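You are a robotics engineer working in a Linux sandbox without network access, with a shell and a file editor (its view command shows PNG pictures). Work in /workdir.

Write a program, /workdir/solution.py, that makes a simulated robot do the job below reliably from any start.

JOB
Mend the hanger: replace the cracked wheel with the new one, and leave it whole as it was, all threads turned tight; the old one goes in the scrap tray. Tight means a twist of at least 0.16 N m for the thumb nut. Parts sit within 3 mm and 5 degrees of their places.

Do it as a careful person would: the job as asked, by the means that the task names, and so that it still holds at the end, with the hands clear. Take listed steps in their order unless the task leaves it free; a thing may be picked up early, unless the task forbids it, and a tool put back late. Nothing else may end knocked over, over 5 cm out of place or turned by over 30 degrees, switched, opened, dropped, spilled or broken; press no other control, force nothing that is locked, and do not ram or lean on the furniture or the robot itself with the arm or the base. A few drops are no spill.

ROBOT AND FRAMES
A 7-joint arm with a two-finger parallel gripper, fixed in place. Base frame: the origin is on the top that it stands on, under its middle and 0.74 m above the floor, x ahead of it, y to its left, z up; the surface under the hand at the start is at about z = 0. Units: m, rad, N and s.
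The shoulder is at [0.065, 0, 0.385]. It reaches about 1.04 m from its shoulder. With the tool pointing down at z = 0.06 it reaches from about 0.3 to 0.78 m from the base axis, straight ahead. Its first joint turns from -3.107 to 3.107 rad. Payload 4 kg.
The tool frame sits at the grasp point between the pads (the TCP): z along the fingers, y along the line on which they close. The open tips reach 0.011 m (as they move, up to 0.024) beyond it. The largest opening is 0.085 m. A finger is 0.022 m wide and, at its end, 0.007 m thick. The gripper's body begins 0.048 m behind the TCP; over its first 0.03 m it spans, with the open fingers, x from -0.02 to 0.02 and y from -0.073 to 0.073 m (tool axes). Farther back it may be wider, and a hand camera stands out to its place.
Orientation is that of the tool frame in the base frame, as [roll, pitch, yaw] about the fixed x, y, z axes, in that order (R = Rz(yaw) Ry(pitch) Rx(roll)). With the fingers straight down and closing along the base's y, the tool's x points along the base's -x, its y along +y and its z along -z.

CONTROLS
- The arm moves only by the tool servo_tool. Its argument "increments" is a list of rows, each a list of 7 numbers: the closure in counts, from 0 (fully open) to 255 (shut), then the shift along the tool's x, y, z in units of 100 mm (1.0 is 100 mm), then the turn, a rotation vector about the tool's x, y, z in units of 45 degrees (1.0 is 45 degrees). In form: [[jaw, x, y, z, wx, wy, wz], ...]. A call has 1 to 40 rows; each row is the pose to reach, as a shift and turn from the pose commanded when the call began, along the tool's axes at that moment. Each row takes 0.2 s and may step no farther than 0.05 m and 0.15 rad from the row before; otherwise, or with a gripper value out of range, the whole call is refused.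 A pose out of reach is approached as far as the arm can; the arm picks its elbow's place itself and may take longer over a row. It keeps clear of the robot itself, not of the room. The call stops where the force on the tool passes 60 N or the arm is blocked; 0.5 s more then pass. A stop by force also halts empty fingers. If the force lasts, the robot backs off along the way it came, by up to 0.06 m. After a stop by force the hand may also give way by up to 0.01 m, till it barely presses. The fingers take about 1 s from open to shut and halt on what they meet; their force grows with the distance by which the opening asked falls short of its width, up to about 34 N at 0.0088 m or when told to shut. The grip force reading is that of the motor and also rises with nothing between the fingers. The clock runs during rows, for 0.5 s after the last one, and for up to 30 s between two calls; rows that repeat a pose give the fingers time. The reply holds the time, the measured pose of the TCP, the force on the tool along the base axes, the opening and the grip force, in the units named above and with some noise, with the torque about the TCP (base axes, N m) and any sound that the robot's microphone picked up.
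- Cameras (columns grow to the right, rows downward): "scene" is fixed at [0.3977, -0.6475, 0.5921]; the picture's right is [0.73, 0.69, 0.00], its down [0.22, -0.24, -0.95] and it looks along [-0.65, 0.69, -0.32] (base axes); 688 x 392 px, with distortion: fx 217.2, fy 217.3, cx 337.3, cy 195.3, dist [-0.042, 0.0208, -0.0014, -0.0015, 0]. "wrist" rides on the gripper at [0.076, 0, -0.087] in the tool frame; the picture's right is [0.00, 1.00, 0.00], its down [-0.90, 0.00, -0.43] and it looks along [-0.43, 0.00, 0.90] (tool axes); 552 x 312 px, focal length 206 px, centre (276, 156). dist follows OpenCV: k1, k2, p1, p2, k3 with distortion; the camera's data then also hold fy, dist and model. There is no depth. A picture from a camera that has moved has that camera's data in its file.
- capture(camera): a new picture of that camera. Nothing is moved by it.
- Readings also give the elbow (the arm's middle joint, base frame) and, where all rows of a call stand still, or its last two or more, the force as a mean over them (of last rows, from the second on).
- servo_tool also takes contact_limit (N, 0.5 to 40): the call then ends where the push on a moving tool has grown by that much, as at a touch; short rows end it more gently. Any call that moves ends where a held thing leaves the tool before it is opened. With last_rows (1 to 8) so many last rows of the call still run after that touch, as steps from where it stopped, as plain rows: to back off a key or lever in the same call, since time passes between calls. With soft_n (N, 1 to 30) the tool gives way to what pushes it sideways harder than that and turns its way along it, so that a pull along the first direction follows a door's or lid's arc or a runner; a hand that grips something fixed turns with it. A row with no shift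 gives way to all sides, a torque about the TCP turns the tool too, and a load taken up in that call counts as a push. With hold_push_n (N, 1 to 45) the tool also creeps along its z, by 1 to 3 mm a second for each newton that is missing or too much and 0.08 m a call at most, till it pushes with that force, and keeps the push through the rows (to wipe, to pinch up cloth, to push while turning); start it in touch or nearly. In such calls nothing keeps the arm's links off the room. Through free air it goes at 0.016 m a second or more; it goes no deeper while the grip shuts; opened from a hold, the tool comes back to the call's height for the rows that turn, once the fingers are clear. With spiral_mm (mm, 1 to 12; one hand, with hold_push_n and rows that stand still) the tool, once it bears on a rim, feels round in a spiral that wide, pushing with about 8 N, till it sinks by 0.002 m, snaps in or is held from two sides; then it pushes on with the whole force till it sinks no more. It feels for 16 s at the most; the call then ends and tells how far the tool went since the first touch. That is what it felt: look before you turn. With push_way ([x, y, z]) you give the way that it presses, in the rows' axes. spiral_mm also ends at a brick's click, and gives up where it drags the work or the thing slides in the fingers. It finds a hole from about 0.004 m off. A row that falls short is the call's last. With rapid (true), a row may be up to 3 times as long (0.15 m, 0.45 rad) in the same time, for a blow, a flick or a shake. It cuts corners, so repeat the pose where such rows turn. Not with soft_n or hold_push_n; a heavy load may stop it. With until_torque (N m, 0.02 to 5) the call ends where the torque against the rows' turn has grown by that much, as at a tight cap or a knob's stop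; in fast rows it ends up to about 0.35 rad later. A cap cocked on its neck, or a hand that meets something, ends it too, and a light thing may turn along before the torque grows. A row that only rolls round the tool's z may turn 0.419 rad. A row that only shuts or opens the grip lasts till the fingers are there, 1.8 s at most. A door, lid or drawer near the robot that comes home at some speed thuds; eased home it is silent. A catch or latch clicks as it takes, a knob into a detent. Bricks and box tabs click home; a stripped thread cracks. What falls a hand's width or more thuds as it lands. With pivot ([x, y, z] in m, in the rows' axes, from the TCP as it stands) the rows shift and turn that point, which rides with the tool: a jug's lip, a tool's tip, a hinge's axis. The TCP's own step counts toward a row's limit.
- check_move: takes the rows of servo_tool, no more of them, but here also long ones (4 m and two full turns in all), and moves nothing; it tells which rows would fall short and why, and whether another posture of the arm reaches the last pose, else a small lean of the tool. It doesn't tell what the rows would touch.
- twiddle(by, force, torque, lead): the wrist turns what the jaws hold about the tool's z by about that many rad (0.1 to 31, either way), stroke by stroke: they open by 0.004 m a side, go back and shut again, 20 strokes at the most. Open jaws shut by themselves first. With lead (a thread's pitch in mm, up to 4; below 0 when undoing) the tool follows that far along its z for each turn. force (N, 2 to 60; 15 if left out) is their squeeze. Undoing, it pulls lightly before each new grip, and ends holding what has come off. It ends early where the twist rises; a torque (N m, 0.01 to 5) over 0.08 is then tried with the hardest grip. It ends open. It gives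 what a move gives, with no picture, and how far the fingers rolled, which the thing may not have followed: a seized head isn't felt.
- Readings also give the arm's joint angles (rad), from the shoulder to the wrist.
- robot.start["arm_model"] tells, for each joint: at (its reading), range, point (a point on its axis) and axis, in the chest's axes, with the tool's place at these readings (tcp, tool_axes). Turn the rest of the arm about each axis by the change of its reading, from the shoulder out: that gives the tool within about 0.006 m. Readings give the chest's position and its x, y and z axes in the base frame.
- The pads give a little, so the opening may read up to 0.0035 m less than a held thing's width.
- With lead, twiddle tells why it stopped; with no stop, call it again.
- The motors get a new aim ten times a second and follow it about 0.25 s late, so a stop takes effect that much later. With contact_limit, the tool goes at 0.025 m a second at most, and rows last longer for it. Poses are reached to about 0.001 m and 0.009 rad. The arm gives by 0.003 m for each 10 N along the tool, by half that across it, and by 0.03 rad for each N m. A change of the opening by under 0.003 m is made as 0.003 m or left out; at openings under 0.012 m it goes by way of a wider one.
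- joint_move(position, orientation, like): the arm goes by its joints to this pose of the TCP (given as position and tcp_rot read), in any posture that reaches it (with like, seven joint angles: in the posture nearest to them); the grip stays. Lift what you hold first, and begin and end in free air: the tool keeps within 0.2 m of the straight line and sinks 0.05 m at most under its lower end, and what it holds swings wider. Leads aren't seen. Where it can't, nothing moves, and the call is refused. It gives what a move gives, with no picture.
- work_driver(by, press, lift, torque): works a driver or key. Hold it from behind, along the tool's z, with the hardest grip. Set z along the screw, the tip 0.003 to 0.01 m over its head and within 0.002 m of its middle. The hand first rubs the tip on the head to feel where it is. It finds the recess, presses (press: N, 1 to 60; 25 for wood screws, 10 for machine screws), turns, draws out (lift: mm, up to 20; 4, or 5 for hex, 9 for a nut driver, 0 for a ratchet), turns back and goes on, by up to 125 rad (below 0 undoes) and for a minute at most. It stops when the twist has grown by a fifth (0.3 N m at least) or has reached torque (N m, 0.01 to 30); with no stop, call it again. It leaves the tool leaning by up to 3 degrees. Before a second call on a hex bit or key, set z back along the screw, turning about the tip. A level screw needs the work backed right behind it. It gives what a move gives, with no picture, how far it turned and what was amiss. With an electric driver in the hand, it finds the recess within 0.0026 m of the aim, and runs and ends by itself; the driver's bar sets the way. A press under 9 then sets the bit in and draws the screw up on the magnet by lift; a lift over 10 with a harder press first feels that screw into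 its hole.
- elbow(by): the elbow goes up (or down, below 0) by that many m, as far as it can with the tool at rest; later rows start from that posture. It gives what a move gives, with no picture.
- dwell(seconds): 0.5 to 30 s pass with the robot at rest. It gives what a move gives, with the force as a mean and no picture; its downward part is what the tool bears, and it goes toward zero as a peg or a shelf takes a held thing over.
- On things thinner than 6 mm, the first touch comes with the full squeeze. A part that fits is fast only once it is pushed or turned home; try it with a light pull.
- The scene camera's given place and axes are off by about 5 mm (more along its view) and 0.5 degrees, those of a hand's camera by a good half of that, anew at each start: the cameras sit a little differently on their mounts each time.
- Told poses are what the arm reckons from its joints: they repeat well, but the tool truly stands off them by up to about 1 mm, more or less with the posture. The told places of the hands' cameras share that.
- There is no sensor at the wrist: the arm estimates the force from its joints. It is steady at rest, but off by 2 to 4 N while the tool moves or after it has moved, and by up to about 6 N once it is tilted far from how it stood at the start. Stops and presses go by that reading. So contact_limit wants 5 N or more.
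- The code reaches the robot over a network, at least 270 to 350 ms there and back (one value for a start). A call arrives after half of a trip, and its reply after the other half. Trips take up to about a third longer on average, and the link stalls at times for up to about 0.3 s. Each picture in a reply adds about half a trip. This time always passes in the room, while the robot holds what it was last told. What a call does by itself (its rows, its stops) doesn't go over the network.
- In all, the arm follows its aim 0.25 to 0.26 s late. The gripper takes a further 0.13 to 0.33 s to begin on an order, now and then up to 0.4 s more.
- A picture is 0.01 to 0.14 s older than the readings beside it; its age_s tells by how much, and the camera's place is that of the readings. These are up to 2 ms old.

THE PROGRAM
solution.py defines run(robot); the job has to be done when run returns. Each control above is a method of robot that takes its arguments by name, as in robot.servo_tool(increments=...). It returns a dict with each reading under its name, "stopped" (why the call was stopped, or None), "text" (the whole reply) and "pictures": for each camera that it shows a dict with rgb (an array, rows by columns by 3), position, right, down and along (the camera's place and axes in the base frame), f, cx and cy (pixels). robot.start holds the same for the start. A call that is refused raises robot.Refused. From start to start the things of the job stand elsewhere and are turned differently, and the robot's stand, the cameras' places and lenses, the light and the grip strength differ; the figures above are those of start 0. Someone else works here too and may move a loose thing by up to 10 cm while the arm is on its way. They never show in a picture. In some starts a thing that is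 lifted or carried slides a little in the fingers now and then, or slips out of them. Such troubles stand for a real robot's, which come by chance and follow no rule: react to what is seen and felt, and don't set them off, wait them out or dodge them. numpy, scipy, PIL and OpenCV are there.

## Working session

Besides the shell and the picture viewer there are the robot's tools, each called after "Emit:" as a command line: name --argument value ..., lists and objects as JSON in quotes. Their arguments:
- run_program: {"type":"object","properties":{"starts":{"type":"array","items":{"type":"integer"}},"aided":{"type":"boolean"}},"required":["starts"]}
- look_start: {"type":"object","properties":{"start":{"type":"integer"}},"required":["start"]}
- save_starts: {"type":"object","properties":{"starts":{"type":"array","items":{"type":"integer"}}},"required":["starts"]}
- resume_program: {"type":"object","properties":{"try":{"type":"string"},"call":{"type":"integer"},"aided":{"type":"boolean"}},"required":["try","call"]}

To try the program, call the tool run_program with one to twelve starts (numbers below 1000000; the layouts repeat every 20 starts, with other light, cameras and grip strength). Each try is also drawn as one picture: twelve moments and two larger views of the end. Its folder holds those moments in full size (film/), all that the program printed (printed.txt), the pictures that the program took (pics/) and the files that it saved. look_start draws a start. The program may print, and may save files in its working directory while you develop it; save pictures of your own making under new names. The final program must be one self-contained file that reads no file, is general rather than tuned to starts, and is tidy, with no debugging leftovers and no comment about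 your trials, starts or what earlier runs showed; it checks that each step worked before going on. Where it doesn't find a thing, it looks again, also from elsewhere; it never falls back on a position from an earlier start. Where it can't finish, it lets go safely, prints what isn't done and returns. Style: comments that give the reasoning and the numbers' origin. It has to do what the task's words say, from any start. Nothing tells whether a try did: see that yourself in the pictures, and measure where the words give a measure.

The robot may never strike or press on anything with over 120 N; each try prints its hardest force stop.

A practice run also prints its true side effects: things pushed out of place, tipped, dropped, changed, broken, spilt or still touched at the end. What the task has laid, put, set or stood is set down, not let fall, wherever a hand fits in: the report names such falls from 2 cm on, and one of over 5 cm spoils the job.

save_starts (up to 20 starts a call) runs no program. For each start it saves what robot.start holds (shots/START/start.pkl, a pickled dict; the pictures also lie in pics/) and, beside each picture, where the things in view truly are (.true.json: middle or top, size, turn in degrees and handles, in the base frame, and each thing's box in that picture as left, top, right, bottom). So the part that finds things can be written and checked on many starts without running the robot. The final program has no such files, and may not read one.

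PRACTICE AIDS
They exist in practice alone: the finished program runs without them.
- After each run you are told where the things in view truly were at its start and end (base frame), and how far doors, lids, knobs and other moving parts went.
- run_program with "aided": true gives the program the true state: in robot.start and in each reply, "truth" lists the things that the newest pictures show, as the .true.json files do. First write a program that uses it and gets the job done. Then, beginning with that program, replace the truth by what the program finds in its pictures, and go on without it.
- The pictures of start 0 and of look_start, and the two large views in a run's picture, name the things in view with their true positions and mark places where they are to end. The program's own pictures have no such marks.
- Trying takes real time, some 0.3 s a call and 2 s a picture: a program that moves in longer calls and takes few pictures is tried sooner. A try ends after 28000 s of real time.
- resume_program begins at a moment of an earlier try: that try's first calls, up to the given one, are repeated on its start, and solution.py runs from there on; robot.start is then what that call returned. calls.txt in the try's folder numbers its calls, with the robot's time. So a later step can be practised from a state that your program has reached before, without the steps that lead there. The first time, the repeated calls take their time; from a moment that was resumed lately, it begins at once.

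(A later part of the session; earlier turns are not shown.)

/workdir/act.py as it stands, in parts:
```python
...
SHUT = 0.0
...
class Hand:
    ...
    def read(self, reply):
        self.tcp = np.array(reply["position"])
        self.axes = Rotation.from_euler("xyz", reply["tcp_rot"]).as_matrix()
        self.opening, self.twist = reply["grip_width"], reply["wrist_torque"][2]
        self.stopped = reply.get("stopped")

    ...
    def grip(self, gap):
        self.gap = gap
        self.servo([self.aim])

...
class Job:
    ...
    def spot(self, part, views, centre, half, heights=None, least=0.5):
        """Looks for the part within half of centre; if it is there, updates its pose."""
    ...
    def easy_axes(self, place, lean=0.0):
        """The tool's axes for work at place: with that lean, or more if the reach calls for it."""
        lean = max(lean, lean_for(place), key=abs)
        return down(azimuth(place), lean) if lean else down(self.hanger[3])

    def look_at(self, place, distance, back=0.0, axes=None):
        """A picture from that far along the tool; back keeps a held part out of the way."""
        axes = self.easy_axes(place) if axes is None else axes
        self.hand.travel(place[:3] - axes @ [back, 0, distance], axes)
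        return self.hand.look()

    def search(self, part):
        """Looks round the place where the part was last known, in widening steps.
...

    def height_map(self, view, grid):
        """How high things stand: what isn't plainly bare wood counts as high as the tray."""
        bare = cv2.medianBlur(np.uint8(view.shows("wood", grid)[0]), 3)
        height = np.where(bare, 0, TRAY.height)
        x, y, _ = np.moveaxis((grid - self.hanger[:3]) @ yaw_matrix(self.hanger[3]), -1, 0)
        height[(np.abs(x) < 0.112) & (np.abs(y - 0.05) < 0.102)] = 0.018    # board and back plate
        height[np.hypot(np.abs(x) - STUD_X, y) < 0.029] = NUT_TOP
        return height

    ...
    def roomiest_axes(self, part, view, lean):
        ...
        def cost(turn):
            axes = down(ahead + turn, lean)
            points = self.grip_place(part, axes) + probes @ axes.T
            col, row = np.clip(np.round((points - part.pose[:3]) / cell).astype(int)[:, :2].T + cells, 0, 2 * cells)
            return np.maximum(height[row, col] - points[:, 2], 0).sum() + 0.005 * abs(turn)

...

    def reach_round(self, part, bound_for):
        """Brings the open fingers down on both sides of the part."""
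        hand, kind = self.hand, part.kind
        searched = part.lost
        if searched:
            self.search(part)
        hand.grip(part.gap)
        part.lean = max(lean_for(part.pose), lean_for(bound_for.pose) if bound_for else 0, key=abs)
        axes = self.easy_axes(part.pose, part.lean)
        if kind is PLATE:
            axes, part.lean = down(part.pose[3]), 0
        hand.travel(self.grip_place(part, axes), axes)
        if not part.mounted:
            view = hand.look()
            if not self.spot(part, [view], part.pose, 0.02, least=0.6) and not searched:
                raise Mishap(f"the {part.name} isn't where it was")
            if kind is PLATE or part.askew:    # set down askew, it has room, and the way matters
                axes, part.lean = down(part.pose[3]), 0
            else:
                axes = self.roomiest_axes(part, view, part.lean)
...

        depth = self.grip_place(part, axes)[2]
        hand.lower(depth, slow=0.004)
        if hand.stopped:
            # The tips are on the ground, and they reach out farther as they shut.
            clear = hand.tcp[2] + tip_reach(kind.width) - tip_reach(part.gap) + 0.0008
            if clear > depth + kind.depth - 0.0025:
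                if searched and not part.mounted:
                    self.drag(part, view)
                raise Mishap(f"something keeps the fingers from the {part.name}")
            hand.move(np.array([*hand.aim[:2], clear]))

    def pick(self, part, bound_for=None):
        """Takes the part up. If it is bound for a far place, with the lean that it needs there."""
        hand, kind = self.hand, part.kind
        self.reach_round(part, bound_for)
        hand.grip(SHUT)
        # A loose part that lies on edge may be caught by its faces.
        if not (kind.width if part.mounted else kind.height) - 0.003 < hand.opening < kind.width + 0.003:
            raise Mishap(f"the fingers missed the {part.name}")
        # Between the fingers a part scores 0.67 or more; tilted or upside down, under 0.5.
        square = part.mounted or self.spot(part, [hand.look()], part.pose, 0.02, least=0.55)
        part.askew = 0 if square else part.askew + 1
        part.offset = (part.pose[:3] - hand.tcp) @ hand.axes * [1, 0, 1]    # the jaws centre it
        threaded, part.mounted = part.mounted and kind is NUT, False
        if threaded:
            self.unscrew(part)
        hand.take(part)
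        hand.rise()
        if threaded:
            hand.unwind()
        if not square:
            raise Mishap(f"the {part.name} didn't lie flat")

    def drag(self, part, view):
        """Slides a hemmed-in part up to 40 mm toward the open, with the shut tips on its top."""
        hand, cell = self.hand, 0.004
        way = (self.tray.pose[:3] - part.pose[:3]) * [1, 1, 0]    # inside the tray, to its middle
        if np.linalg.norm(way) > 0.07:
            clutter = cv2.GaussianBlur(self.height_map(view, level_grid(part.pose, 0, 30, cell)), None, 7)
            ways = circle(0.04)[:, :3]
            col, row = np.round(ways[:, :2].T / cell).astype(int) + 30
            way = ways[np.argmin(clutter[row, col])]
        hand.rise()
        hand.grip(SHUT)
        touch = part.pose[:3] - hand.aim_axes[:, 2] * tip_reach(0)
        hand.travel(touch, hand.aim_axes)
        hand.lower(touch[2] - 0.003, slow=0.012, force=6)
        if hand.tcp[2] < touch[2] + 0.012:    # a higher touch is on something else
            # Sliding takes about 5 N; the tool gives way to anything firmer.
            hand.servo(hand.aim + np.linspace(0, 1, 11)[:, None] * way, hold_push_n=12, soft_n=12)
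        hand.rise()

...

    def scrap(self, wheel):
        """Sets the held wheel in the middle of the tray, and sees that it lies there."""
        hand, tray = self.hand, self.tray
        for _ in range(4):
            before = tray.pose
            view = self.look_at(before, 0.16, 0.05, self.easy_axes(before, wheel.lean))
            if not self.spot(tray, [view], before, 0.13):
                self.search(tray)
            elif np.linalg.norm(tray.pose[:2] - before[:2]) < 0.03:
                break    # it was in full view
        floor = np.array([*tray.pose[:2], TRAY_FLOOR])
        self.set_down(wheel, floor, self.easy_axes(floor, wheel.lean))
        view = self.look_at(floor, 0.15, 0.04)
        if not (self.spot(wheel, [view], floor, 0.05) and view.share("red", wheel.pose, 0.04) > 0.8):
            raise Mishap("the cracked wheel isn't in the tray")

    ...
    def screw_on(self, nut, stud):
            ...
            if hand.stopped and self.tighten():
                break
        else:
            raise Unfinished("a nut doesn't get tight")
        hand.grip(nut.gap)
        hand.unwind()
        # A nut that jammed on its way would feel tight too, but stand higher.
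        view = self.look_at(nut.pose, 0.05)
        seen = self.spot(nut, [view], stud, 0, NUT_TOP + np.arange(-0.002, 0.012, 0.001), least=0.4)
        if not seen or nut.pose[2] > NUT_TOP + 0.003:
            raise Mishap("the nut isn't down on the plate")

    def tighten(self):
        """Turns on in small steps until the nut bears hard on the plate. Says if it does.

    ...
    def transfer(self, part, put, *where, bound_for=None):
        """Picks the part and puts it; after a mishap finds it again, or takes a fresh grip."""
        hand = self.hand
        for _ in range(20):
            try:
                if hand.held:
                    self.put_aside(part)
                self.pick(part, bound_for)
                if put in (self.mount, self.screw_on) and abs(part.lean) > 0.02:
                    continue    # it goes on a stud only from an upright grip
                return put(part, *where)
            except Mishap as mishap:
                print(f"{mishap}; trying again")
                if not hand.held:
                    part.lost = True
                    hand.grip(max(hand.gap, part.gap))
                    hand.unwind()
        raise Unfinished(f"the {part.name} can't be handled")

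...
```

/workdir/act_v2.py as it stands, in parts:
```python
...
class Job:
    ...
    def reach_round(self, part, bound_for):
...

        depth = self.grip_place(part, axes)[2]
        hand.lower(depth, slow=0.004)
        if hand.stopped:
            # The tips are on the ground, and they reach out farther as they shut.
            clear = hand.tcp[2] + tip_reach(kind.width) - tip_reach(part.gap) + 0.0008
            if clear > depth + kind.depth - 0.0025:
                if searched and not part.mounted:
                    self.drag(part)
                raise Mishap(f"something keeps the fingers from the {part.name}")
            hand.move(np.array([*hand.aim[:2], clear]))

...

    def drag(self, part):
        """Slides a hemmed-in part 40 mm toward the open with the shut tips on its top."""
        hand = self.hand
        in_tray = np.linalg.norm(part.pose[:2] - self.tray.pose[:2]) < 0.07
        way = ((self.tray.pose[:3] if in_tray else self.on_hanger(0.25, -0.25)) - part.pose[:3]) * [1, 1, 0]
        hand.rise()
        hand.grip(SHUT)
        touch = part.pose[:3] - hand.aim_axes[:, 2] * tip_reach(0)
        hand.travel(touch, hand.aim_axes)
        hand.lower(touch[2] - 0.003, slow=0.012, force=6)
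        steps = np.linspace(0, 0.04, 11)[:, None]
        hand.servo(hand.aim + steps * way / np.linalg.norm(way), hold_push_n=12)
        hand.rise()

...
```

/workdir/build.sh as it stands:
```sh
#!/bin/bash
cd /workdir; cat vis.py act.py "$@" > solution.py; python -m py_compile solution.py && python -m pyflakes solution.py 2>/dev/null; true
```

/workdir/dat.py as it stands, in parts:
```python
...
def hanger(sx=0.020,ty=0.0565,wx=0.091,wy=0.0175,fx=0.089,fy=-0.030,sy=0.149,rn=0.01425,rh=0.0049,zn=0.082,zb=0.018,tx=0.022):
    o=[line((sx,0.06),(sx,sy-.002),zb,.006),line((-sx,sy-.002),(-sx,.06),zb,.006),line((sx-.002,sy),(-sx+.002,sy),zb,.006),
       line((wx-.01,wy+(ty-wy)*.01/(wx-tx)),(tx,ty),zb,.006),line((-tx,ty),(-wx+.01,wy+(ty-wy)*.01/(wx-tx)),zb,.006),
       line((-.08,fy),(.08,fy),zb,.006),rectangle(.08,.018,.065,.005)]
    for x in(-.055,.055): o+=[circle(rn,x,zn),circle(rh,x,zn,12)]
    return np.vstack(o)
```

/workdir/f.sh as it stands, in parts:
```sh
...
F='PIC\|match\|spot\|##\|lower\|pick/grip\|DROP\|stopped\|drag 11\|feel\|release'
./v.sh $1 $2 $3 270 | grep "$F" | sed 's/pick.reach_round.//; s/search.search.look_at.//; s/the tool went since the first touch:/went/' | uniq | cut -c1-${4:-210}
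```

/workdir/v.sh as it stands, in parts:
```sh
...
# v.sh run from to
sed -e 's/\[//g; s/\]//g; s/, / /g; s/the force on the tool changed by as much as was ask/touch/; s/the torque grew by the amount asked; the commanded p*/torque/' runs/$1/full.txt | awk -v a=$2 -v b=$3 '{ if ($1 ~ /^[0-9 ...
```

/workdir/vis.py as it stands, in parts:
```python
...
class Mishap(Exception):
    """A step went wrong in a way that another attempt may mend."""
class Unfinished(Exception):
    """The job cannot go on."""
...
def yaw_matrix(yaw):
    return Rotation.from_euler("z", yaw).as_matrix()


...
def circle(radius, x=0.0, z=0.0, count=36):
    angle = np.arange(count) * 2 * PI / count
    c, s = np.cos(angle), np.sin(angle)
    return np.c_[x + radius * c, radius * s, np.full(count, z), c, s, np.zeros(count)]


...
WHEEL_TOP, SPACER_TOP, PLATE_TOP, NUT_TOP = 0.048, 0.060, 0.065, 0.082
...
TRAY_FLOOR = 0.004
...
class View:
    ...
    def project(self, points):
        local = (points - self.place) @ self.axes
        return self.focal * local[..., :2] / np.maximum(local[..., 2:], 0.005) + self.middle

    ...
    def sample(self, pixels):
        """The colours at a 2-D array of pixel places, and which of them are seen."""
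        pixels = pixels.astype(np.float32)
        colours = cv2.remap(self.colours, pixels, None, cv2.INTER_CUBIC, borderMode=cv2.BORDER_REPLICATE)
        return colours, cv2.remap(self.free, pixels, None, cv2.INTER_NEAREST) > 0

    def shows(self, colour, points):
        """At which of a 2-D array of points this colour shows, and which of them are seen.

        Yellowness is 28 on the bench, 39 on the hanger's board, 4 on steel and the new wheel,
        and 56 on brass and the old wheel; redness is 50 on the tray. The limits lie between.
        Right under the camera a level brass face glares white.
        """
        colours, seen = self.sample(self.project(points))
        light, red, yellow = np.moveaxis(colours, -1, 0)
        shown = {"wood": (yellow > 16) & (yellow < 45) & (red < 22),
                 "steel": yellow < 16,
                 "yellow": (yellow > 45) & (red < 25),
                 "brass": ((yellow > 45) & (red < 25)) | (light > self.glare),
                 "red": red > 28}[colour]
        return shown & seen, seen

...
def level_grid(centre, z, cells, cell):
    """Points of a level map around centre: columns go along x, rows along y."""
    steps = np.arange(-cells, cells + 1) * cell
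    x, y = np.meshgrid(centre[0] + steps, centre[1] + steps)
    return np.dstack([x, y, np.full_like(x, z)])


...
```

```bash
cd /workdir && for s in 341 335 336; do echo == $s; grep "^hanger" runs/021_start$s/full.txt; grep "DROP\|drag 11\|drag/lower\|reach_round/lower" runs/021_start$s/full.txt | grep -B2 -A0 "drag 11" | sed -e 's/\[//g; s/\]//g; s/, / /g' | sed -E 's/ q7 [-0-9.]+ el [0-9.]+//; s/stopped in row [0-9]+: the force[a-z ]*/STOP /; s/pick.reach_round.//; s/ Tz [-0-9.]+//; s/gf [0-9]+//' | cut -c1-200 | grep -v "drag/lower" | head -26; done
```

```text
== 341
hanger [ 0.50007721  0.24046612 -0.00063489  0.00143359] yard [0.50027791 0.10046627 0.        ]
159 418s lower 24 cont=10 p 500.1 158.9 31.5 r -3.138 0.0 0.045 F 0.8 -2.1 0.9 w 55.9  STOP <ver plate 500 157 3 3 t180>
164 433s drag 11 hold=12 soft=12 p 510.6 121.5 28.9 r -3.133 -0.004 0.046 F 0.2 5.0 12.2 w 0.0  <ver plate 509 123 2 9 t180>
178 460s lower 24 cont=10 p 510.0 123.7 35.7 r 3.136 0.002 0.157 F 1.0 0.8 3.7 w 55.2  STOP <ver plate 509 123 3 9 t180>
183 474s drag 11 hold=12 soft=12 p 505.0 164.1 28.8 r -3.142 -0.002 0.157 F -0.5 -0.4 11.2 w 0.0  <ver plate 504 161 2 1 t180>
197 502s lower 25 cont=10 p 504.4 161.9 31.6 r -3.136 0.002 0.021 F 0.3 0.1 3.0 w 55.7  STOP <ver plate 504 161 3 1 t180>
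202 515s drag 11 hold=12 soft=12 p 512.5 124.8 28.8 r -3.135 -0.002 0.023 F -1.0 4.9 12.1 w 0.0  <ver plate 512 126 2 7 t180>
216 542s lower 24 cont=10 p 512.3 125.5 35.8 r 3.14 0.0 0.103 F -0.2 0.8 1.4 w 55.2  STOP <ver plate 512 124 3 6 t180>
221 556s drag 11 hold=12 soft=12 p 508.8 164.2 28.7 r 3.14 -0.005 0.101 F 1.7 -2.2 13.2 w 0.0  <ver plate 509 159 2 -8 t180>
235 584s lower 24 cont=10 p 510.1 159.8 31.8 r -3.14 -0.001 -0.14 F 1.5 -0.4 1.4 w 55.7  STOP <ver plate 508 159 3 -8 t180>
240 598s drag 11 hold=12 soft=12 p 506.6 123.5 28.8 r -3.135 -0.005 -0.14 F 3.7 5.4 11.0 w 0.0  <ver plate 506 124 2 -3 t180>
254 626s lower 24 cont=10 p 505.5 124.1 35.7 r 3.136 0.002 -0.056 F 0.0 1.3 1.5 w 55.2  STOP <ver plate 504 123 3 -3 t180>
259 640s drag 11 hold=12 soft=12 p 515.2 162.9 28.9 r 3.138 -0.002 -0.054 F 0.4 -2.9 12.9 w 0.0  <ver plate 514 161 2 -8 t180>
273 667s lower 25 cont=10 p 515.0 161.7 31.8 r -3.136 0.0 -0.14 F 1.9 -2.2 0.9 w 55.2  STOP <ver plate 513 161 3 -8 t180>
278 681s drag 11 hold=12 soft=12 p 511.4 126.3 28.7 r -3.131 -0.005 -0.136 F 2.6 5.4 12.8 w 0.0  <ver plate 511 128 2 1 t180>
292 710s lower 25 cont=10 p 507.3 124.4 35.7 r 3.14 -0.002 0.002 F 0.4 0.6 2.0 w 55.2  STOP <ver plate 506 123 3 0 t180>
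297 724s drag 11 hold=12 soft=12 p 515.6 161.4 28.7 r 3.14 -0.003 0.0 F 0.3 -5.5 13.0 w 0.0  <ver plate 515 158 2 -9 t180>
311 752s lower 24 cont=10 p 515.2 159.2 31.5 r -3.135 -0.002 -0.148 F 1.2 -0.1 -0.6 w 55.9  STOP <ver plate 515 158 3 -9 t180>
316 766s drag 11 hold=12 soft=12 p 513.1 122.3 28.7 r -3.135 -0.002 -0.156 F 2.2 3.2 12.1 w 0.0  <ver plate 512 124 2 -3 t180>
330 795s lower 24 cont=10 p 513.2 125.1 35.8 r 3.142 0.0 -0.046 F 2.1 1.5 1.4 w 55.9  STOP 
335 808s drag 11 hold=12 soft=12 p 521.0 160.8 28.9 r 3.136 -0.002 -0.049 F -1.9 -7.2 13.3 w 0.0  <ver plate 519 158 2 -11 t180>
349 837s lower 24 cont=10 p 519.4 158.3 31.8 r -3.135 0.003 -0.178 F 0.9 0.1 -0.8 w 55.2  STOP <ver plate 519 158 3 -11 t180>
354 851s drag 11 hold=12 soft=12 p 528.9 121.7 28.8 r -3.136 -0.002 -0.183 F 0.8 3.6 12.8 w 0.0  <ver plate 529 122 2 -9 t180>
368 880s lower 24 cont=10 p 528.0 121.4 35.5 r 3.14 -0.003 -0.166 F 0.4 1.1 0.2 w 55.9  STOP <ver plate 528 121 3 -10 t180>
373 894s drag 11 hold=12 soft=12 p 550.3 155.0 28.9 r -3.141 -0.004 -0.164 F -2.3 -3.7 13.7 w 0.0  <ver plate 549 153 2 -14 t180>
387 922s lower 24 cont=10 p 549.3 153.2 25.9 r -3.14 0.002 -0.237 F -0.1 -0.4 0.8 w 55.2  STOP <ver plate 549 153 3 -14 t180>
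392 936s drag 11 hold=12 soft=12 p 558.7 120.3 28.8 r -3.133 -0.002 -0.232 F -0.3 7.1 12.7 w 0.0  <ver plate 557 123 2 -3 t180>
== 335
hanger [ 5.00156909e-01  1.89468955e-01  2.60578452e-05 -2.90768425e-03] yard [0.49974983 0.04946955 0.        ]
127 346s lower 24 cont=10 p 493.0 110.5 31.2 r -3.138 0.0 -0.272 F -1.1 -0.8 2.6 w 55.6  STOP <ver plate 492 110 9 -15 t170>
132 360s drag 11 hold=12 soft=12 p 487.9 72.1 28.4 r -3.132 -0.004 -0.272 F 2.6 0.6 12.1 w 0.0  <ver plate 490 83 2 -12 t180>
--
165 433s lower 24 cont=10 p 483.2 110.4 31.6 r -3.136 -0.002 -0.01 F 3.6 -1.6 2.7 w 55.3  STOP <ver plate 483 111 3 0 t180>
170 447s drag 11 hold=12 soft=12 p 492.3 75.2 28.4 r -3.136 -0.002 -0.009 F 1.6 3.9 12.7 w 0.0  <ver plate 492 75 2 -2 t180>
184 475s lower 25 cont=10 p 492.0 75.3 35.5 r 3.138 -0.001 -0.042 F -0.9 0.2 3.4 w 55.3  STOP <ver plate 492 75 3 -2 t180>
189 488s drag 11 hold=12 soft=12 p 501.0 113.6 28.5 r 3.138 -0.001 -0.042 F -1.2 -5.6 12.0 w 0.0  <ver plate 501 111 2 -8 t180>
203 516s lower 24 cont=10 p 501.0 110.6 31.4 r -3.14 0.005 -0.14 F -1.4 -2.1 1.6 w 55.3  STOP 
208 529s drag 11 hold=12 soft=12 p 496.4 73.3 28.8 r -3.135 -0.003 -0.145 F 0.6 -0.3 11.6 w 0.0  <ver plate 496 75 2 -2 t180>
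222 557s lower 25 cont=10 p 496.3 74.7 35.6 r 3.141 0.003 -0.044 F 0.6 -0.6 0.8 w 56.0  STOP 
227 570s drag 11 hold=12 soft=12 p 506.4 112.3 28.6 r 3.141 0.0 -0.044 F -0.1 -5.7 11.7 w 0.0  <ver plate 505 111 2 -8 t180>
241 598s lower 24 cont=10 p 505.3 110.4 31.2 r -3.135 0.0 -0.147 F -0.9 -3.7 3.3 w 56.0  STOP <ver plate 505 111 3 -8 t180>
246 612s drag 11 hold=12 soft=12 p 501.6 75.5 28.6 r -3.135 -0.007 -0.145 F 2.9 3.9 12.0 w 0.0  <ver plate 501 78 2 -1 t180>
260 640s lower 24 cont=10 p 500.7 73.8 35.6 r -3.141 0.003 -0.024 F -1.1 -0.4 3.2 w 55.3  STOP 
265 654s drag 11 hold=12 soft=12 p 509.5 113.0 28.6 r -3.142 -0.003 -0.025 F -2.1 -3.6 12.0 w 0.0  <ver plate 508 110 2 -9 t180>
279 681s lower 24 cont=10 p 508.6 111.4 30.9 r -3.135 0.001 -0.15 F -1.2 -0.1 0.9 w 56.0  STOP <ver plate 508 110 3 -9 t180>
284 695s drag 11 hold=12 soft=12 p 504.4 74.4 28.4 r -3.131 -0.002 -0.157 F 0.7 4.6 13.0 w 0.0  <ver plate 504 76 2 -5 t180>
298 723s lower 25 cont=10 p 503.7 74.6 35.3 r 3.134 -0.002 -0.091 F 0.1 0.2 2.7 w 56.0  STOP <ver plate 503 74 3 -5 t180>
303 736s drag 11 hold=12 soft=12 p 514.1 113.5 28.8 r -3.14 -0.005 -0.087 F -0.7 -3.9 13.7 w 0.0  <ver plate 513 111 2 -8 t180>
317 764s lower 24 cont=10 p 513.4 111.6 31.5 r -3.138 -0.004 -0.139 F 1.5 -1.5 1.4 w 55.3  STOP <ver plate 513 111 3 -8 t180>
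322 778s drag 11 hold=12 soft=12 p 522.2 75.0 28.6 r -3.136 -0.002 -0.136 F -1.3 3.9 11.5 w 0.0  <ver plate 521 77 2 -2 t180>
336 806s lower 24 cont=10 p 522.2 75.9 35.6 r -3.141 0.003 -0.042 F -0.1 -0.5 1.8 w 55.3  STOP <ver plate 521 76 3 -2 t180>
341 820s drag 11 hold=12 soft=12 p 543.4 44.3 28.5 r -3.136 -0.002 -0.035 F -2.9 2.0 12.7 w 0.0  <ver plate 541 45 2 -3 t180>
== 336
hanger [ 0.40026554  0.18953607 -0.00049615 -0.00126224] yard [ 0.47208882 -0.03046381  0.        ]
135 397s lower 23 cont=10 p 498.9 91.3 37.8 r 3.141 0.004 -0.382 F -0.1 0.6 1.1 w 55.1  STOP <ver plate 500 92 12 -23 t32>
140 410s drag 11 hold=12 soft=12 p 522.8 118.2 23.8 r 3.134 0.0 -0.386 F -7.6 -5.7 14.2 w 0.0 
153 443s lower 25 cont=10 p 500.1 91.8 37.7 r 3.138 0.0 -0.415 F 1.0 1.1 1.8 w 56.1  STOP <ver plate 501 92 11 -23 t31>
158 456s drag 11 hold=12 soft=12 p 526.0 122.5 28.9 r 3.14 -0.002 -0.413 F -2.6 -1.8 13.9 w 0.0  <ver plate 516 105 2 -12 t0>
172 485s lower 25 cont=10 p 516.6 105.1 31.5 r -3.135 0.002 -0.213 F -0.2 -0.3 0.3 w 55.1  STOP <ver plate 516 105 3 -12 t0>
177 500s drag 11 hold=12 soft=12 p 526.9 66.2 28.6 r -3.137 -0.003 -0.215 F -0.5 2.5 12.4 w 0.0  <ver plate 527 67 2 -13 t0>
--
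208 568s lower 24 cont=10 p 464.9 92.1 37.6 r 3.135 0.002 0.471 F 0.5 0.4 1.2 w 55.1  STOP <ver plate 463 92 3 27 t0>
213 582s drag 11 hold=12 soft=12 p 501.6 72.3 28.8 r -3.14 -0.003 0.469 F -2.0 1.6 11.0 w 0.0  <ver plate 501 72 2 26 t0>
--
244 651s lower 24 cont=10 p 473.8 70.1 37.9 r 3.141 0.002 0.073 F -2.9 1.4 0.8 w 55.1  STOP <ver plate 472 70 3 4 t0>
249 665s drag 11 hold=12 soft=12 p 482.7 109.9 28.7 r 3.14 -0.003 0.079 F -0.8 -1.7 14.6 w 0.0  <ver plate 481 107 2 -7 t0>
263 694s lower 24 cont=10 p 481.3 107.2 31.8 r -3.137 0.002 -0.127 F 0.1 0.3 -0.2 w 55.1  STOP <ver plate 481 107 3 -7 t0>
268 708s drag 11 hold=12 soft=12 p 489.5 70.6 28.7 r -3.136 -0.004 -0.133 F -1.0 5.4 10.5 w 0.0  <ver plate 489 73 2 -2 t0>
282 737s lower 24 cont=10 p 489.5 70.8 37.9 r 3.14 0.0 -0.057 F -0.1 2.1 2.5 w 55.1  STOP <ver plate 488 71 3 -3 t0>
287 751s drag 11 hold=12 soft=12 p 511.8 106.3 28.7 r -3.14 -0.004 -0.058 F -1.4 1.5 11.3 w 0.0  <ver plate 511 106 2 -3 t0>
301 782s lower 25 cont=10 p 511.5 105.9 25.5 r -3.133 0.002 -0.054 F -1.9 0.0 2.4 w 55.1  STOP <ver plate 511 106 3 -3 t0>
306 796s drag 11 hold=12 soft=12 p 521.1 70.2 28.8 r -3.135 -0.002 -0.054 F -2.3 5.6 13.3 w 0.0  <ver plate 520 72 2 3 t0>
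--
506 1219s lower 22 cont=10 p 432.1 363.7 44.4 r 3.138 -0.01 1.398 F -2.0 0.4 -0.1 w 37.0  STOP 
511 1232s drag 11 hold=12 soft=12 p 399.3 360.4 35.9 r 3.124 -0.01 1.398 F 7.1 3.0 12.8 w 0.0  <el spacer 408 362 6 162 t180>
525 1259s lower 22 cont=10 p 409.1 362.2 34.6 r 3.135 -0.002 1.396 F -0.9 0.7 0.6 w 36.3  STOP <el spacer 408 362 6 162 t180>
530 1272s drag 11 hold=12 soft=12 p 372.9 365.6 35.8 r 3.131 -0.007 1.396 F 3.7 1.0 10.1 w 0.0  <el spacer 374 364 6 162 t180>
544 1299s lower 21 cont=10 p 369.7 361.6 34.8 r 3.14 0.007 1.399 F -0.7 2.6 1.0 w 36.0  STOP <el spacer 369 361 6 161 t180>
549 1312s drag 11 hold=12 soft=12 p 330.6 364.0 35.6 r 3.137 -0.004 1.402 F 0.4 0.7 9.8 w 0.0  <el spacer 331 364 6 161 t180>
563 1338s lower 21 cont=10 p 330.3 361.5 34.7 r 3.14 0.002 1.401 F -1.0 1.5 2.2 w 36.3  STOP <el spacer 330 363 6 161 t180>
```

```bash
cd /workdir && tail -5 runs/021_start336/printed.txt | cut -c1-250; grep -n "##\|DROP" runs/021_start336/full.txt | tail -12 | cut -c1-150; tail -150 runs/021_start336/full.txt | grep "PIC\|match\|spot\|##" | head -40 | cut -c1-200
```

```text
1392s call 588: something keeps the fingers from the spacer; trying again
1444s call 612: the cover plate isn't where it was; trying again
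1585s call 651: the cover plate slipped out of the fingers; trying again
1760s call 698: Stopped: the cover plate is nowhere to be seen. Not done: fit the cover plate; screw on and tighten the nuts.
left: ['fit the cover plate', 'screw on and tighten the nuts'] 1775s 700 calls
602:   DROP spacer [473. 158. 125.]
604:## the spacer slipped out of the fingers; trying again
624:## the fingers missed the spacer; trying again
710:## something keeps the fingers from the spacer; trying again
736:## something keeps the fingers from the spacer; trying again
762:## something keeps the fingers from the spacer; trying again
788:## something keeps the fingers from the spacer; trying again
814:## something keeps the fingers from the spacer; trying again
844:## done: fit the spacer
850:## the cover plate isn't where it was; trying again
922:## the cover plate slipped out of the fingers; trying again
1014:## Stopped: the cover plate is nowhere to be seen. Not done: fit the cover plate; screw on and tighten the nuts.
   match [(0.32, [433, -41, 20, -35]), (0.3, [521, -218, 5, 35])]
   spot cover plate False [432.7, -30.5, 21.0, -4.8]
625 PIC 115 pick/reach_round/search/search/look_at/look <ver plate [433, -9, 12] -3 t32>
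627 PIC 116 pick/reach_round/search/search/look_at/look <ver plate [433, -9, 12] -3 t32>
   match [(0.37, [445, -8, 30, -35]), (0.29, [662, 93, 40, -105])]
   spot cover plate False [432.7, -30.5, 21.0, -4.8]
   match [(0.37, [445, -8, 30, -35]), (0.29, [662, 93, 40, -105])]
   spot cover plate False [432.7, -30.5, 21.0, -4.8]
629 PIC 117 pick/reach_round/search/search/look_at/look <ver plate [433, -9, 12] -3 t32>
631 PIC 118 pick/reach_round/search/search/look_at/look <ver plate [433, -9, 12] -3 t32>
   match [(0.37, [413, -10, 5, -35]), (0.31, [386, 93, 70, -35])]
   spot cover plate False [432.7, -30.5, 21.0, -4.8]
   match [(0.37, [413, -10, 5, -35]), (0.31, [386, 93, 70, -35])]
   spot cover plate False [432.7, -30.5, 21.0, -4.8]
633 PIC 119 pick/reach_round/search/search/look_at/look <ver plate [433, -9, 12] -3 t32>
635 PIC 120 pick/reach_round/search/search/look_at/look <ver plate [433, -9, 12] -3 t32>
   match [(0.31, [682, -184, 5, -35]), (0.29, [665, -218, 5, 35])]
   spot cover plate False [432.7, -30.5, 21.0, -4.8]
   match [(0.31, [682, -184, 5, -35]), (0.29, [665, -218, 5, 35])]
   spot cover plate False [432.7, -30.5, 21.0, -4.8]
637 PIC 121 pick/reach_round/search/search/look_at/look <ver plate [433, -9, 12] -3 t32>
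639 PIC 122 pick/reach_round/search/search/look_at/look <ver plate [433, -9, 12] -3 t32>
   match [(0.31, [416, -217, 5, 35]), (0.3, [223, -283, 85, -1571])]
   spot cover plate False [432.7, -30.5, 21.0, -4.8]
   match [(0.31, [416, -217, 5, 35]), (0.3, [223, -283, 85, -1571])]
   spot cover plate False [432.7, -30.5, 21.0, -4.8]
641 PIC 123 pick/reach_round/search/search/look_at/look <ver plate [433, -9, 12] -3 t32>
643 PIC 124 pick/reach_round/search/search/look_at/look <ver plate [433, -9, 12] -3 t32>
   match [(0.56, [434, -5, 20, -35]), (0.37, [417, 236, 55, -1571])]
   spot cover plate False [432.7, -30.5, 21.0, -4.8]
   match [(0.56, [434, -5, 20, -35]), (0.37, [417, 236, 55, -1571])]
   spot cover plate True [433.5, -4.8, 20.0, -27.5]
646 PIC 125 pick/reach_round/look
   match [(0.47, [434, -7, 20, -62])]
   spot cover plate False [433.5, -4.8, 20.0, -27.5]
650 PIC 126 pick/look
   match [(0.38, [435, 7, 20, -62]), (0.26, [418, -25, 20, -97])]
   spot cover plate False [433.5, -4.8, 20.0, -27.5]
## the cover plate slipped out of the fingers; trying again
656 PIC 127 pick/reach_round/search/search/look_at/look <ver plate [433, -4, 18] -1 t90>
```

```bash
cd /workdir && cp vis.py vis_v3.py && cp act.py act_v3.py && python - <<'E'
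v=open('vis.py').read(); a=open('act.py').read()
def rep(s,old,new):
    assert s.count(old)==1,(s.count(old),old); return s.replace(old,new)
v=rep(v,'''        Yellowness is 28 on the bench, 39 on the hanger's board, 4 on steel and the new wheel,
        and 56 on brass and the old wheel; redness is 50 on the tray. The limits lie between.
        Right under the camera a level brass face glares white.
        """
        colours, seen = self.sample(self.project(points))
        light, red, yellow = np.moveaxis(colours, -1, 0)
        shown = {"wood": (yellow > 16) & (yellow < 45) & (red < 22),
                 "steel": yellow < 16,
                 "yellow": (yellow > 45) & (red < 25),
                 "brass": ((yellow > 45) & (red < 25)) | (light > self.glare),
                 "red": red > 28}[colour]
''','''        Yellowness is 4 on steel and the new wheel, and 28 or more on wood; redness is 50 on the
        tray. Yellowness less redness is 21 to 25 on wood, and 50 on brass and the old wheel. The
        limits lie between. In glare the old wheel pales, and a level brass face turns white.
        """
        colours, seen = self.sample(self.project(points))
        light, red, yellow = np.moveaxis(colours, -1, 0)
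        gold, glare = yellow - red, light > self.glare
        shown = {"wood": (yellow > 16) & (gold < 36) & (red < 22),
                 "steel": yellow < 16,
                 "yellow": gold > np.where(glare, 18, 36),
                 "brass": (gold > 36) | glare,
                 "red": red > 28}[colour]
''')
a=rep(a,'''    def reach_round(self, part, bound_for):
        """Brings the open fingers down on both sides of the part."""
        hand, kind = self.hand, part.kind
        searched = part.lost
        if searched:
            self.search(part)
        hand.grip(part.gap)
''','''    def reach_round(self, part, searched, bound_for):
        """Brings the open fingers down on both sides of the part."""
        hand, kind = self.hand, part.kind
        hand.grip(part.gap)
''')
a=rep(a,"self.drag(part, view)","self.drag(part)")
a=rep(a,'''    def pick(self, part, bound_for=None):
        """Takes the part up. If it is bound for a far place, with the lean that it needs there."""
        hand, kind = self.hand, part.kind
        self.reach_round(part, bound_for)
        hand.grip(SHUT)
        # A loose part that lies on edge may be caught by its faces.
        if not (kind.width if part.mounted else kind.height) - 0.003 < hand.opening < kind.width + 0.003:
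            raise Mishap(f"the fingers missed the {part.name}")
''','''    def pick(self, part, searched, bound_for):
        """Takes the part up. If it is bound for a far place, with the lean that it needs there."""
        hand, kind = self.hand, part.kind
        self.reach_round(part, searched, bound_for)
        hand.grip(SHUT)
        # A loose part that lies on edge may be caught by its faces, a tilted one by its diagonal.
        least, most = kind.width if part.mounted else kind.height, np.hypot(kind.width, kind.height)
        if not least - 0.003 < hand.opening < most + 0.002:
            raise Mishap(f"the fingers missed the {part.name}")
''')
a=rep(a,'''    def drag(self, part, view):
        """Slides a hemmed-in part up to 40 mm toward the open, with the shut tips on its top."""
        hand, cell = self.hand, 0.004
        way = (self.tray.pose[:3] - part.pose[:3]) * [1, 1, 0]    # inside the tray, to its middle
        if np.linalg.norm(way) > 0.07:
            clutter = cv2.GaussianBlur(self.height_map(view, level_grid(part.pose, 0, 30, cell)), None, 7)
            ways = circle(0.04)[:, :3]
            col, row = np.round(ways[:, :2].T / cell).astype(int) + 30
            way = ways[np.argmin(clutter[row, col])]
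''','''    def drag(self, part):
        """Slides a hemmed-in part 40 mm toward the open, with the shut tips on its top."""
        hand = self.hand
        way = (self.tray.pose[:3] - part.pose[:3]) * [1, 1, 0]    # inside the tray, to its middle
        if not self.in_tray(part):    # elsewhere along the hanger, and away from its studs
            turn = yaw_matrix(self.hanger[3])
            behind = (part.pose[:3] - self.hanger[:3]) @ turn[:, 1] > 0
            way = turn @ [0.035, 0.01 if behind else -0.022, 0]
''')
a=rep(a,'''    def scrap(self, wheel):
        """Sets the held wheel in the middle of the tray, and sees that it lies there."""
        hand, tray = self.hand, self.tray
        for _ in range(4):
            before = tray.pose
            view = self.look_at(before, 0.16, 0.05, self.easy_axes(before, wheel.lean))
            if not self.spot(tray, [view], before, 0.13):
                self.search(tray)
            elif np.linalg.norm(tray.pose[:2] - before[:2]) < 0.03:
                break    # it was in full view
        floor = np.array([*tray.pose[:2], TRAY_FLOOR])
''','''    def scrap(self, wheel):
        """Sets the held wheel in the middle of the tray, and sees that it lies there."""
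        self.find_tray(wheel.lean)
        floor = np.array([*self.tray.pose[:2], TRAY_FLOOR])
''')
a=rep(a,'''    def height_map(self, view, grid):
''','''    def find_tray(self, lean=0.0):
        """Looks at the tray anew, since it may have been moved."""
        tray = self.tray
        for _ in range(4):
            before = tray.pose
            view = self.look_at(before, 0.16, 0.05, self.easy_axes(before, lean))
            if not self.spot(tray, [view], before, 0.13):
                self.search(tray)
            elif np.linalg.norm(tray.pose[:2] - before[:2]) < 0.03:
                return    # it was in full view

    def in_tray(self, part):
        """Whether the part's middle lies 10 mm or more inside the tray's rim."""
        local = (part.pose[:3] - self.tray.pose[:3]) @ yaw_matrix(self.tray.pose[3])
        return np.all(np.abs(local[:2]) < (0.055, 0.07))

    def height_map(self, view, grid):
''')
a=rep(a,'''                self.pick(part, bound_for)
''','''                searched = part.lost
                if searched:
                    self.search(part)
                    if put == self.scrap:
                        self.find_tray()
                        if self.in_tray(part):
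                            return None
                self.pick(part, searched, bound_for)
''')
a=rep(a,'''            raise Mishap("the nut isn't down on the plate")
''','''            raise Mishap("the nut isn't down on the plate")
        if nut.pose[2] < NUT_TOP - 0.004:
            raise Unfinished("a nut stands too low, so a part is missing under it")
''')
a=rep(a,"NUT_TOP + np.arange(-0.002, 0.012, 0.001)","NUT_TOP + np.arange(-0.008, 0.012, 0.001)")
a=rep(a,'''            col, row = np.clip(np.round((points - part.pose[:3]) / cell).astype(int)[:, :2].T + cells, 0, 2 * cells)
''','''            steps = np.round((points - part.pose[:3]) / cell).astype(int)[:, :2].T
            col, row = np.clip(steps + cells, 0, 2 * cells)
''')
open('vis.py','w').write(v); open('act.py','w').write(a)
E
./build.sh dev.py; awk 'length>110{print FILENAME": "FNR}' vis.py act.py
grep -h -A2 "screw_on/look_at/look" runs/0[12][7901]_*/full.txt | grep "spot nut" | sed 's/[][,]//g' | awk '{print $3, $6}' | sort -k2 -n | awk '{printf "%s:%s ", $1,$2}'; python t21.py | cut -c1-900
```

```text
True:80.1 True:80.2 True:80.2 True:80.3 True:80.3 True:80.4 True:80.5 True:80.6 True:80.7 True:80.7 True:80.8 True:80.8 True:80.8 True:80.9 True:80.9 True:80.9 True:80.9 True:80.9 True:81.0 True:81.0 True:81.0 True:81.0 True:81.1 True:81.1 True:81.1 True:81.1 True:81.2 True:81.2 True:81.2 True:81.2 True:81.2 True:81.2 True:81.3 True:81.3 True:81.3 True:81.4 True:81.4 True:81.4 True:81.5 True:81.5 True:81.5 True:81.5 True:81.5 True:81.5 True:81.5 True:81.5 True:81.6 True:81.6 True:81.6 True:81.6 True:81.7 True:81.7 True:81.7 True:81.7 True:81.7 True:81.7 True:81.7 True:81.8 True:81.8 True:81.8 True:81.8 True:81.8 True:81.8 True:81.8 True:81.9 True:82.0 True:82.0 True:82.1 True:82.1 True:82.1 True:82.1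 True:82.4 True:82.5 True:82.7 thumb nut 344 [(np.float64(0.0), '018_start318', 250, 'pick/look'), (np.float64(0.19), '019_start322', 450, 'de/park/look_at/look'), (np.float64(0.31), '019_start322', 239, 'park/look_at/look'), (np.float64(0.39), '019_start322', 221, 'park/look_at/look')]
   [('314', 24, [-3, 0, 3]), ('317', 23, [-1, 1, 3]), ('317', 23, [-1, -2, 0]), ('317', 23, [1, -1, 6]), ('318', 39, [1, 1, 2]), ('319', 90, [1, -1, 6]), ('320', 90, [-1, 1, -3]), ('320', 90, [-2, 0, 0]), ('320', 90, 'MISS [105, -43, 26]'), ('320', 90, [1, 3, 6]), ('313', 90, 'MISS [9, -134, 14]'), ('313', 90, [1, 1, 3]), ('313', 90, [0, 0, 3]), ('313', 90, [-2, 1, -6]), ('313', 90, [-1, -1, 0]), ('313', 35, [-1, 9, -4]), ('313', 90, [1, -1, 3]), ('314', 90, [-1, 2, 3]), ('314', 90, [-2, 0, 0]), ('314', 90, [0, 0, 3]), ('314', 90, [-4, -7, -6]), ('315', 90, [0, -1, 3]), ('318', 90, [0, -1, 0]), ('318', 90, [2, 1, 6]), ('318', 90, [2, 1, 0]), ('318', 90, [2, 0, 6]), ('318', 90, [2, 0, 6]), ('318', 90, [0, 0, 0]), ('319', 90, [0, 1, 3]), ('319', 90, [0, 1, 6]), ('319', 90, [0, -1, 6]), ('321', 90, [0, 0, -3]), ('321', 90, 'MISS [89, 60, 26]'), ('321', 142, [-3, 1, -4]), ('321', 90, [1, -1,
   false [('313', 'wheel', 5, -1), ('313', 'wheel', 6, -1), ('313', 'wheel', 7, -1), ('314', ' spacer', 5, -1), ('314', ' spacer', 6, -1), ('314', 'd wheel', 5, -2), ('314', 'd wheel', 6, -2), ('318', ' spacer', 5, 0), ('318', ' spacer', 6, 0), ('318', ' spacer', 7, 0), ('318', 'wheel', 5, -1), ('319', 'd wheel', 5, -1), ('319', 'd wheel', 6, -1), ('319', 'd wheel', 7, -1), ('323', 'd wheel', 5, -1), ('323', 'd wheel', 6, -2), ('323', 'd wheel', 6, -1), ('323', 'd wheel', 7, -2), ('323', 'd wheel', 7, -1), ('323', 'wheel', 23, -1)]
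steel spacer 95 [(np.float64(1.0), '013_start119', 160, 'pick/look'), (np.float64(1.0), '013_start119', 172, 'pick/look'), (np.float64(1.0), '013_start119', 176, 'pick/look'), (np.float64(1.0), '013_start230', 162, 'pick/look')]
   [('321', 90, [0, 0, 7]), ('321', 90, [-1, -2, 4]), ('321', 90, [-1, 0, 4]), ('321', 90, [-1, -1, 4]), ('321', 90, [0, -1, 7]), ('313', 90, [-2, 0, 1]), ('315', 90, [-2, -1, 1]), ('315', 90, 'MISS [89, -120, 10]'), ('315', 90, 'MISS [89, -120, 10]'), ('315', 90, [1, -2, 7]), ('315', 90, [-1, -2, 4]), ('315', 90, 'MISS [89, -120, 10]'), ('321', 90, [0, 0, 4]), ('321', 90, [2, -2, 7]), ('322', 90, [5, 0, 7]), ('322', 90, [5, -1, 4]), ('322', 90, [-1, -2, 4]), ('322', 90, [-3, -1, 4]), ('322', 90, [0, -1, 4]), ('322', 90, 'MISS [218, -85, 10]'), ('322', 90, 'MISS [218, -85, 10]'), ('322', 90, [-1, -1, 7]), ('322', 90, [-2, 0, 1]), ('322', 90, [-3, -1, 4]), ('322', 90, [-1, -1, 4]), ('322', 90, [3, -1, 10]), ('322', 90, [1, 0, 7])]
   false [('315', 'd wheel', 8, -2), ('315', 'd wheel', 9, -2), ('321', 'umb nut', 3, -13), ('321', 'umb nut', 4, -13), ('321', 'wheel', 7, -2), ('321', 'wheel', 8, -2), ('322', 'ap tray', 27, -11), ('322', 'd wheel', 24, -8), ('322', 'd wheel', 25, -8), ('322', 'd wheel', 26, -9), ('322', 'd wheel', 26, -8), ('322', 'd wheel', 27, -9), ('322', 'd wheel', 27, -8), ('322', 'd wheel', 28, -11), ('322', 'd wheel', 28, -10), ('322', 'd wheel', 28, -8), ('322', 'd wheel', 28, -7), ('322', 'd wheel', 29, -9), ('322', 'd wheel', 30, -9), ('322', 'd wheel', 30, -8), ('322', 'd wheel', 31, -9), ('322', 'wheel', 8, -2)]
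wheel 93 [(np.float64(0.44), '018_start315', 192, 'scrap/look_at/look'), (np.float64(0.61), '017_start303', 141, 'scrap/look_at/look'), (np.float64(1.0), '013_start119', 146, 'pick/look'), (np.float64(1.0), '013_start119', 150, 'pick/look')]
   [('315', 20, [13, -6, 5]), ('320', 48, 'MISS [-14, 9, 44]'), ('320', 38, 'MISS [-9, 17, 41]')]
   false [('315', 'umb nut', 2, -13), ('320', ' spacer', 7, -1), ('320', 'r plate', 14, -13), ('320', 'umb nut', 5, -13), ('320', 'umb nut', 8, -13), ('320', 'umb nut', 9, -13)]
cracked wheel 40 [(np.float64(0.97), '019_start316', 187, 'pick/look'), (np.float64(1.0), '013_start119', 143, 'scrap/look_at/look'), (np.float64(1.0), '013_start230', 147, 'scrap/look_at/look'), (np.float64(1.0), '017_start300', 147, 'scrap/look_at/look')]
   [('317', 16, [19, -5, -5]), ('319', 90, [-4, -5, 10]), ('319', 90, [-5, -6, 4])]
   false [('317', 'd wheel', 10, 5), ('317', 'd wheel', 11, 5), ('317', 'd wheel', 15, 4), ('317', 'd wheel', 16, 4)]
```

```bash
cd /workdir && python - <<'E'
a=open('act.py').read()
def rep(s,old,new):
    assert s.count(old)==1,(s.count(old),old); return s.replace(old,new)
a=rep(a,'''        if nut.pose[2] < NUT_TOP - 0.004:
            raise Unfinished("a nut stands too low, so a part is missing under it")
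''','')
a=rep(a,"NUT_TOP + np.arange(-0.008, 0.012, 0.001)","NUT_TOP + np.arange(-0.002, 0.012, 0.001)")
open('act.py','w').write(a)
E
./build.sh dev.py; grep -n "def transfer" -A32 act.py
```

```text
628:    def transfer(self, part, put, *where, bound_for=None):
629-        """Picks the part and puts it; after a mishap finds it again, or takes a fresh grip."""
630-        hand = self.hand
631-        for _ in range(20):
632-            try:
633-                if hand.held:
634-                    self.put_aside(part)
635-                searched = part.lost
636-                if searched:
637-                    self.search(part)
638-                    if put == self.scrap:
639-                        self.find_tray()
640-                        if self.in_tray(part):
641-                            return None
642-                self.pick(part, searched, bound_for)
643-                if put in (self.mount, self.screw_on) and abs(part.lean) > 0.02:
644-                    continue    # it goes on a stud only from an upright grip
645-                return put(part, *where)
646-            except Mishap as mishap:
647-                print(f"{mishap}; trying again")
648-                if not hand.held:
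649-                    part.lost = True
650-                    hand.grip(max(hand.gap, part.gap))
651-                    hand.unwind()
652-        raise Unfinished(f"the {part.name} can't be handled")
653-
654-    def done(self):
655-        print("done:", self.steps.pop(0))
656-
657-    def mend(self):
658-        new_wheel = self.survey()
659-        self.done()
660-        self.nuts = [self.add("nut", NUT, stud, NUT_TOP) for stud in self.studs]
```

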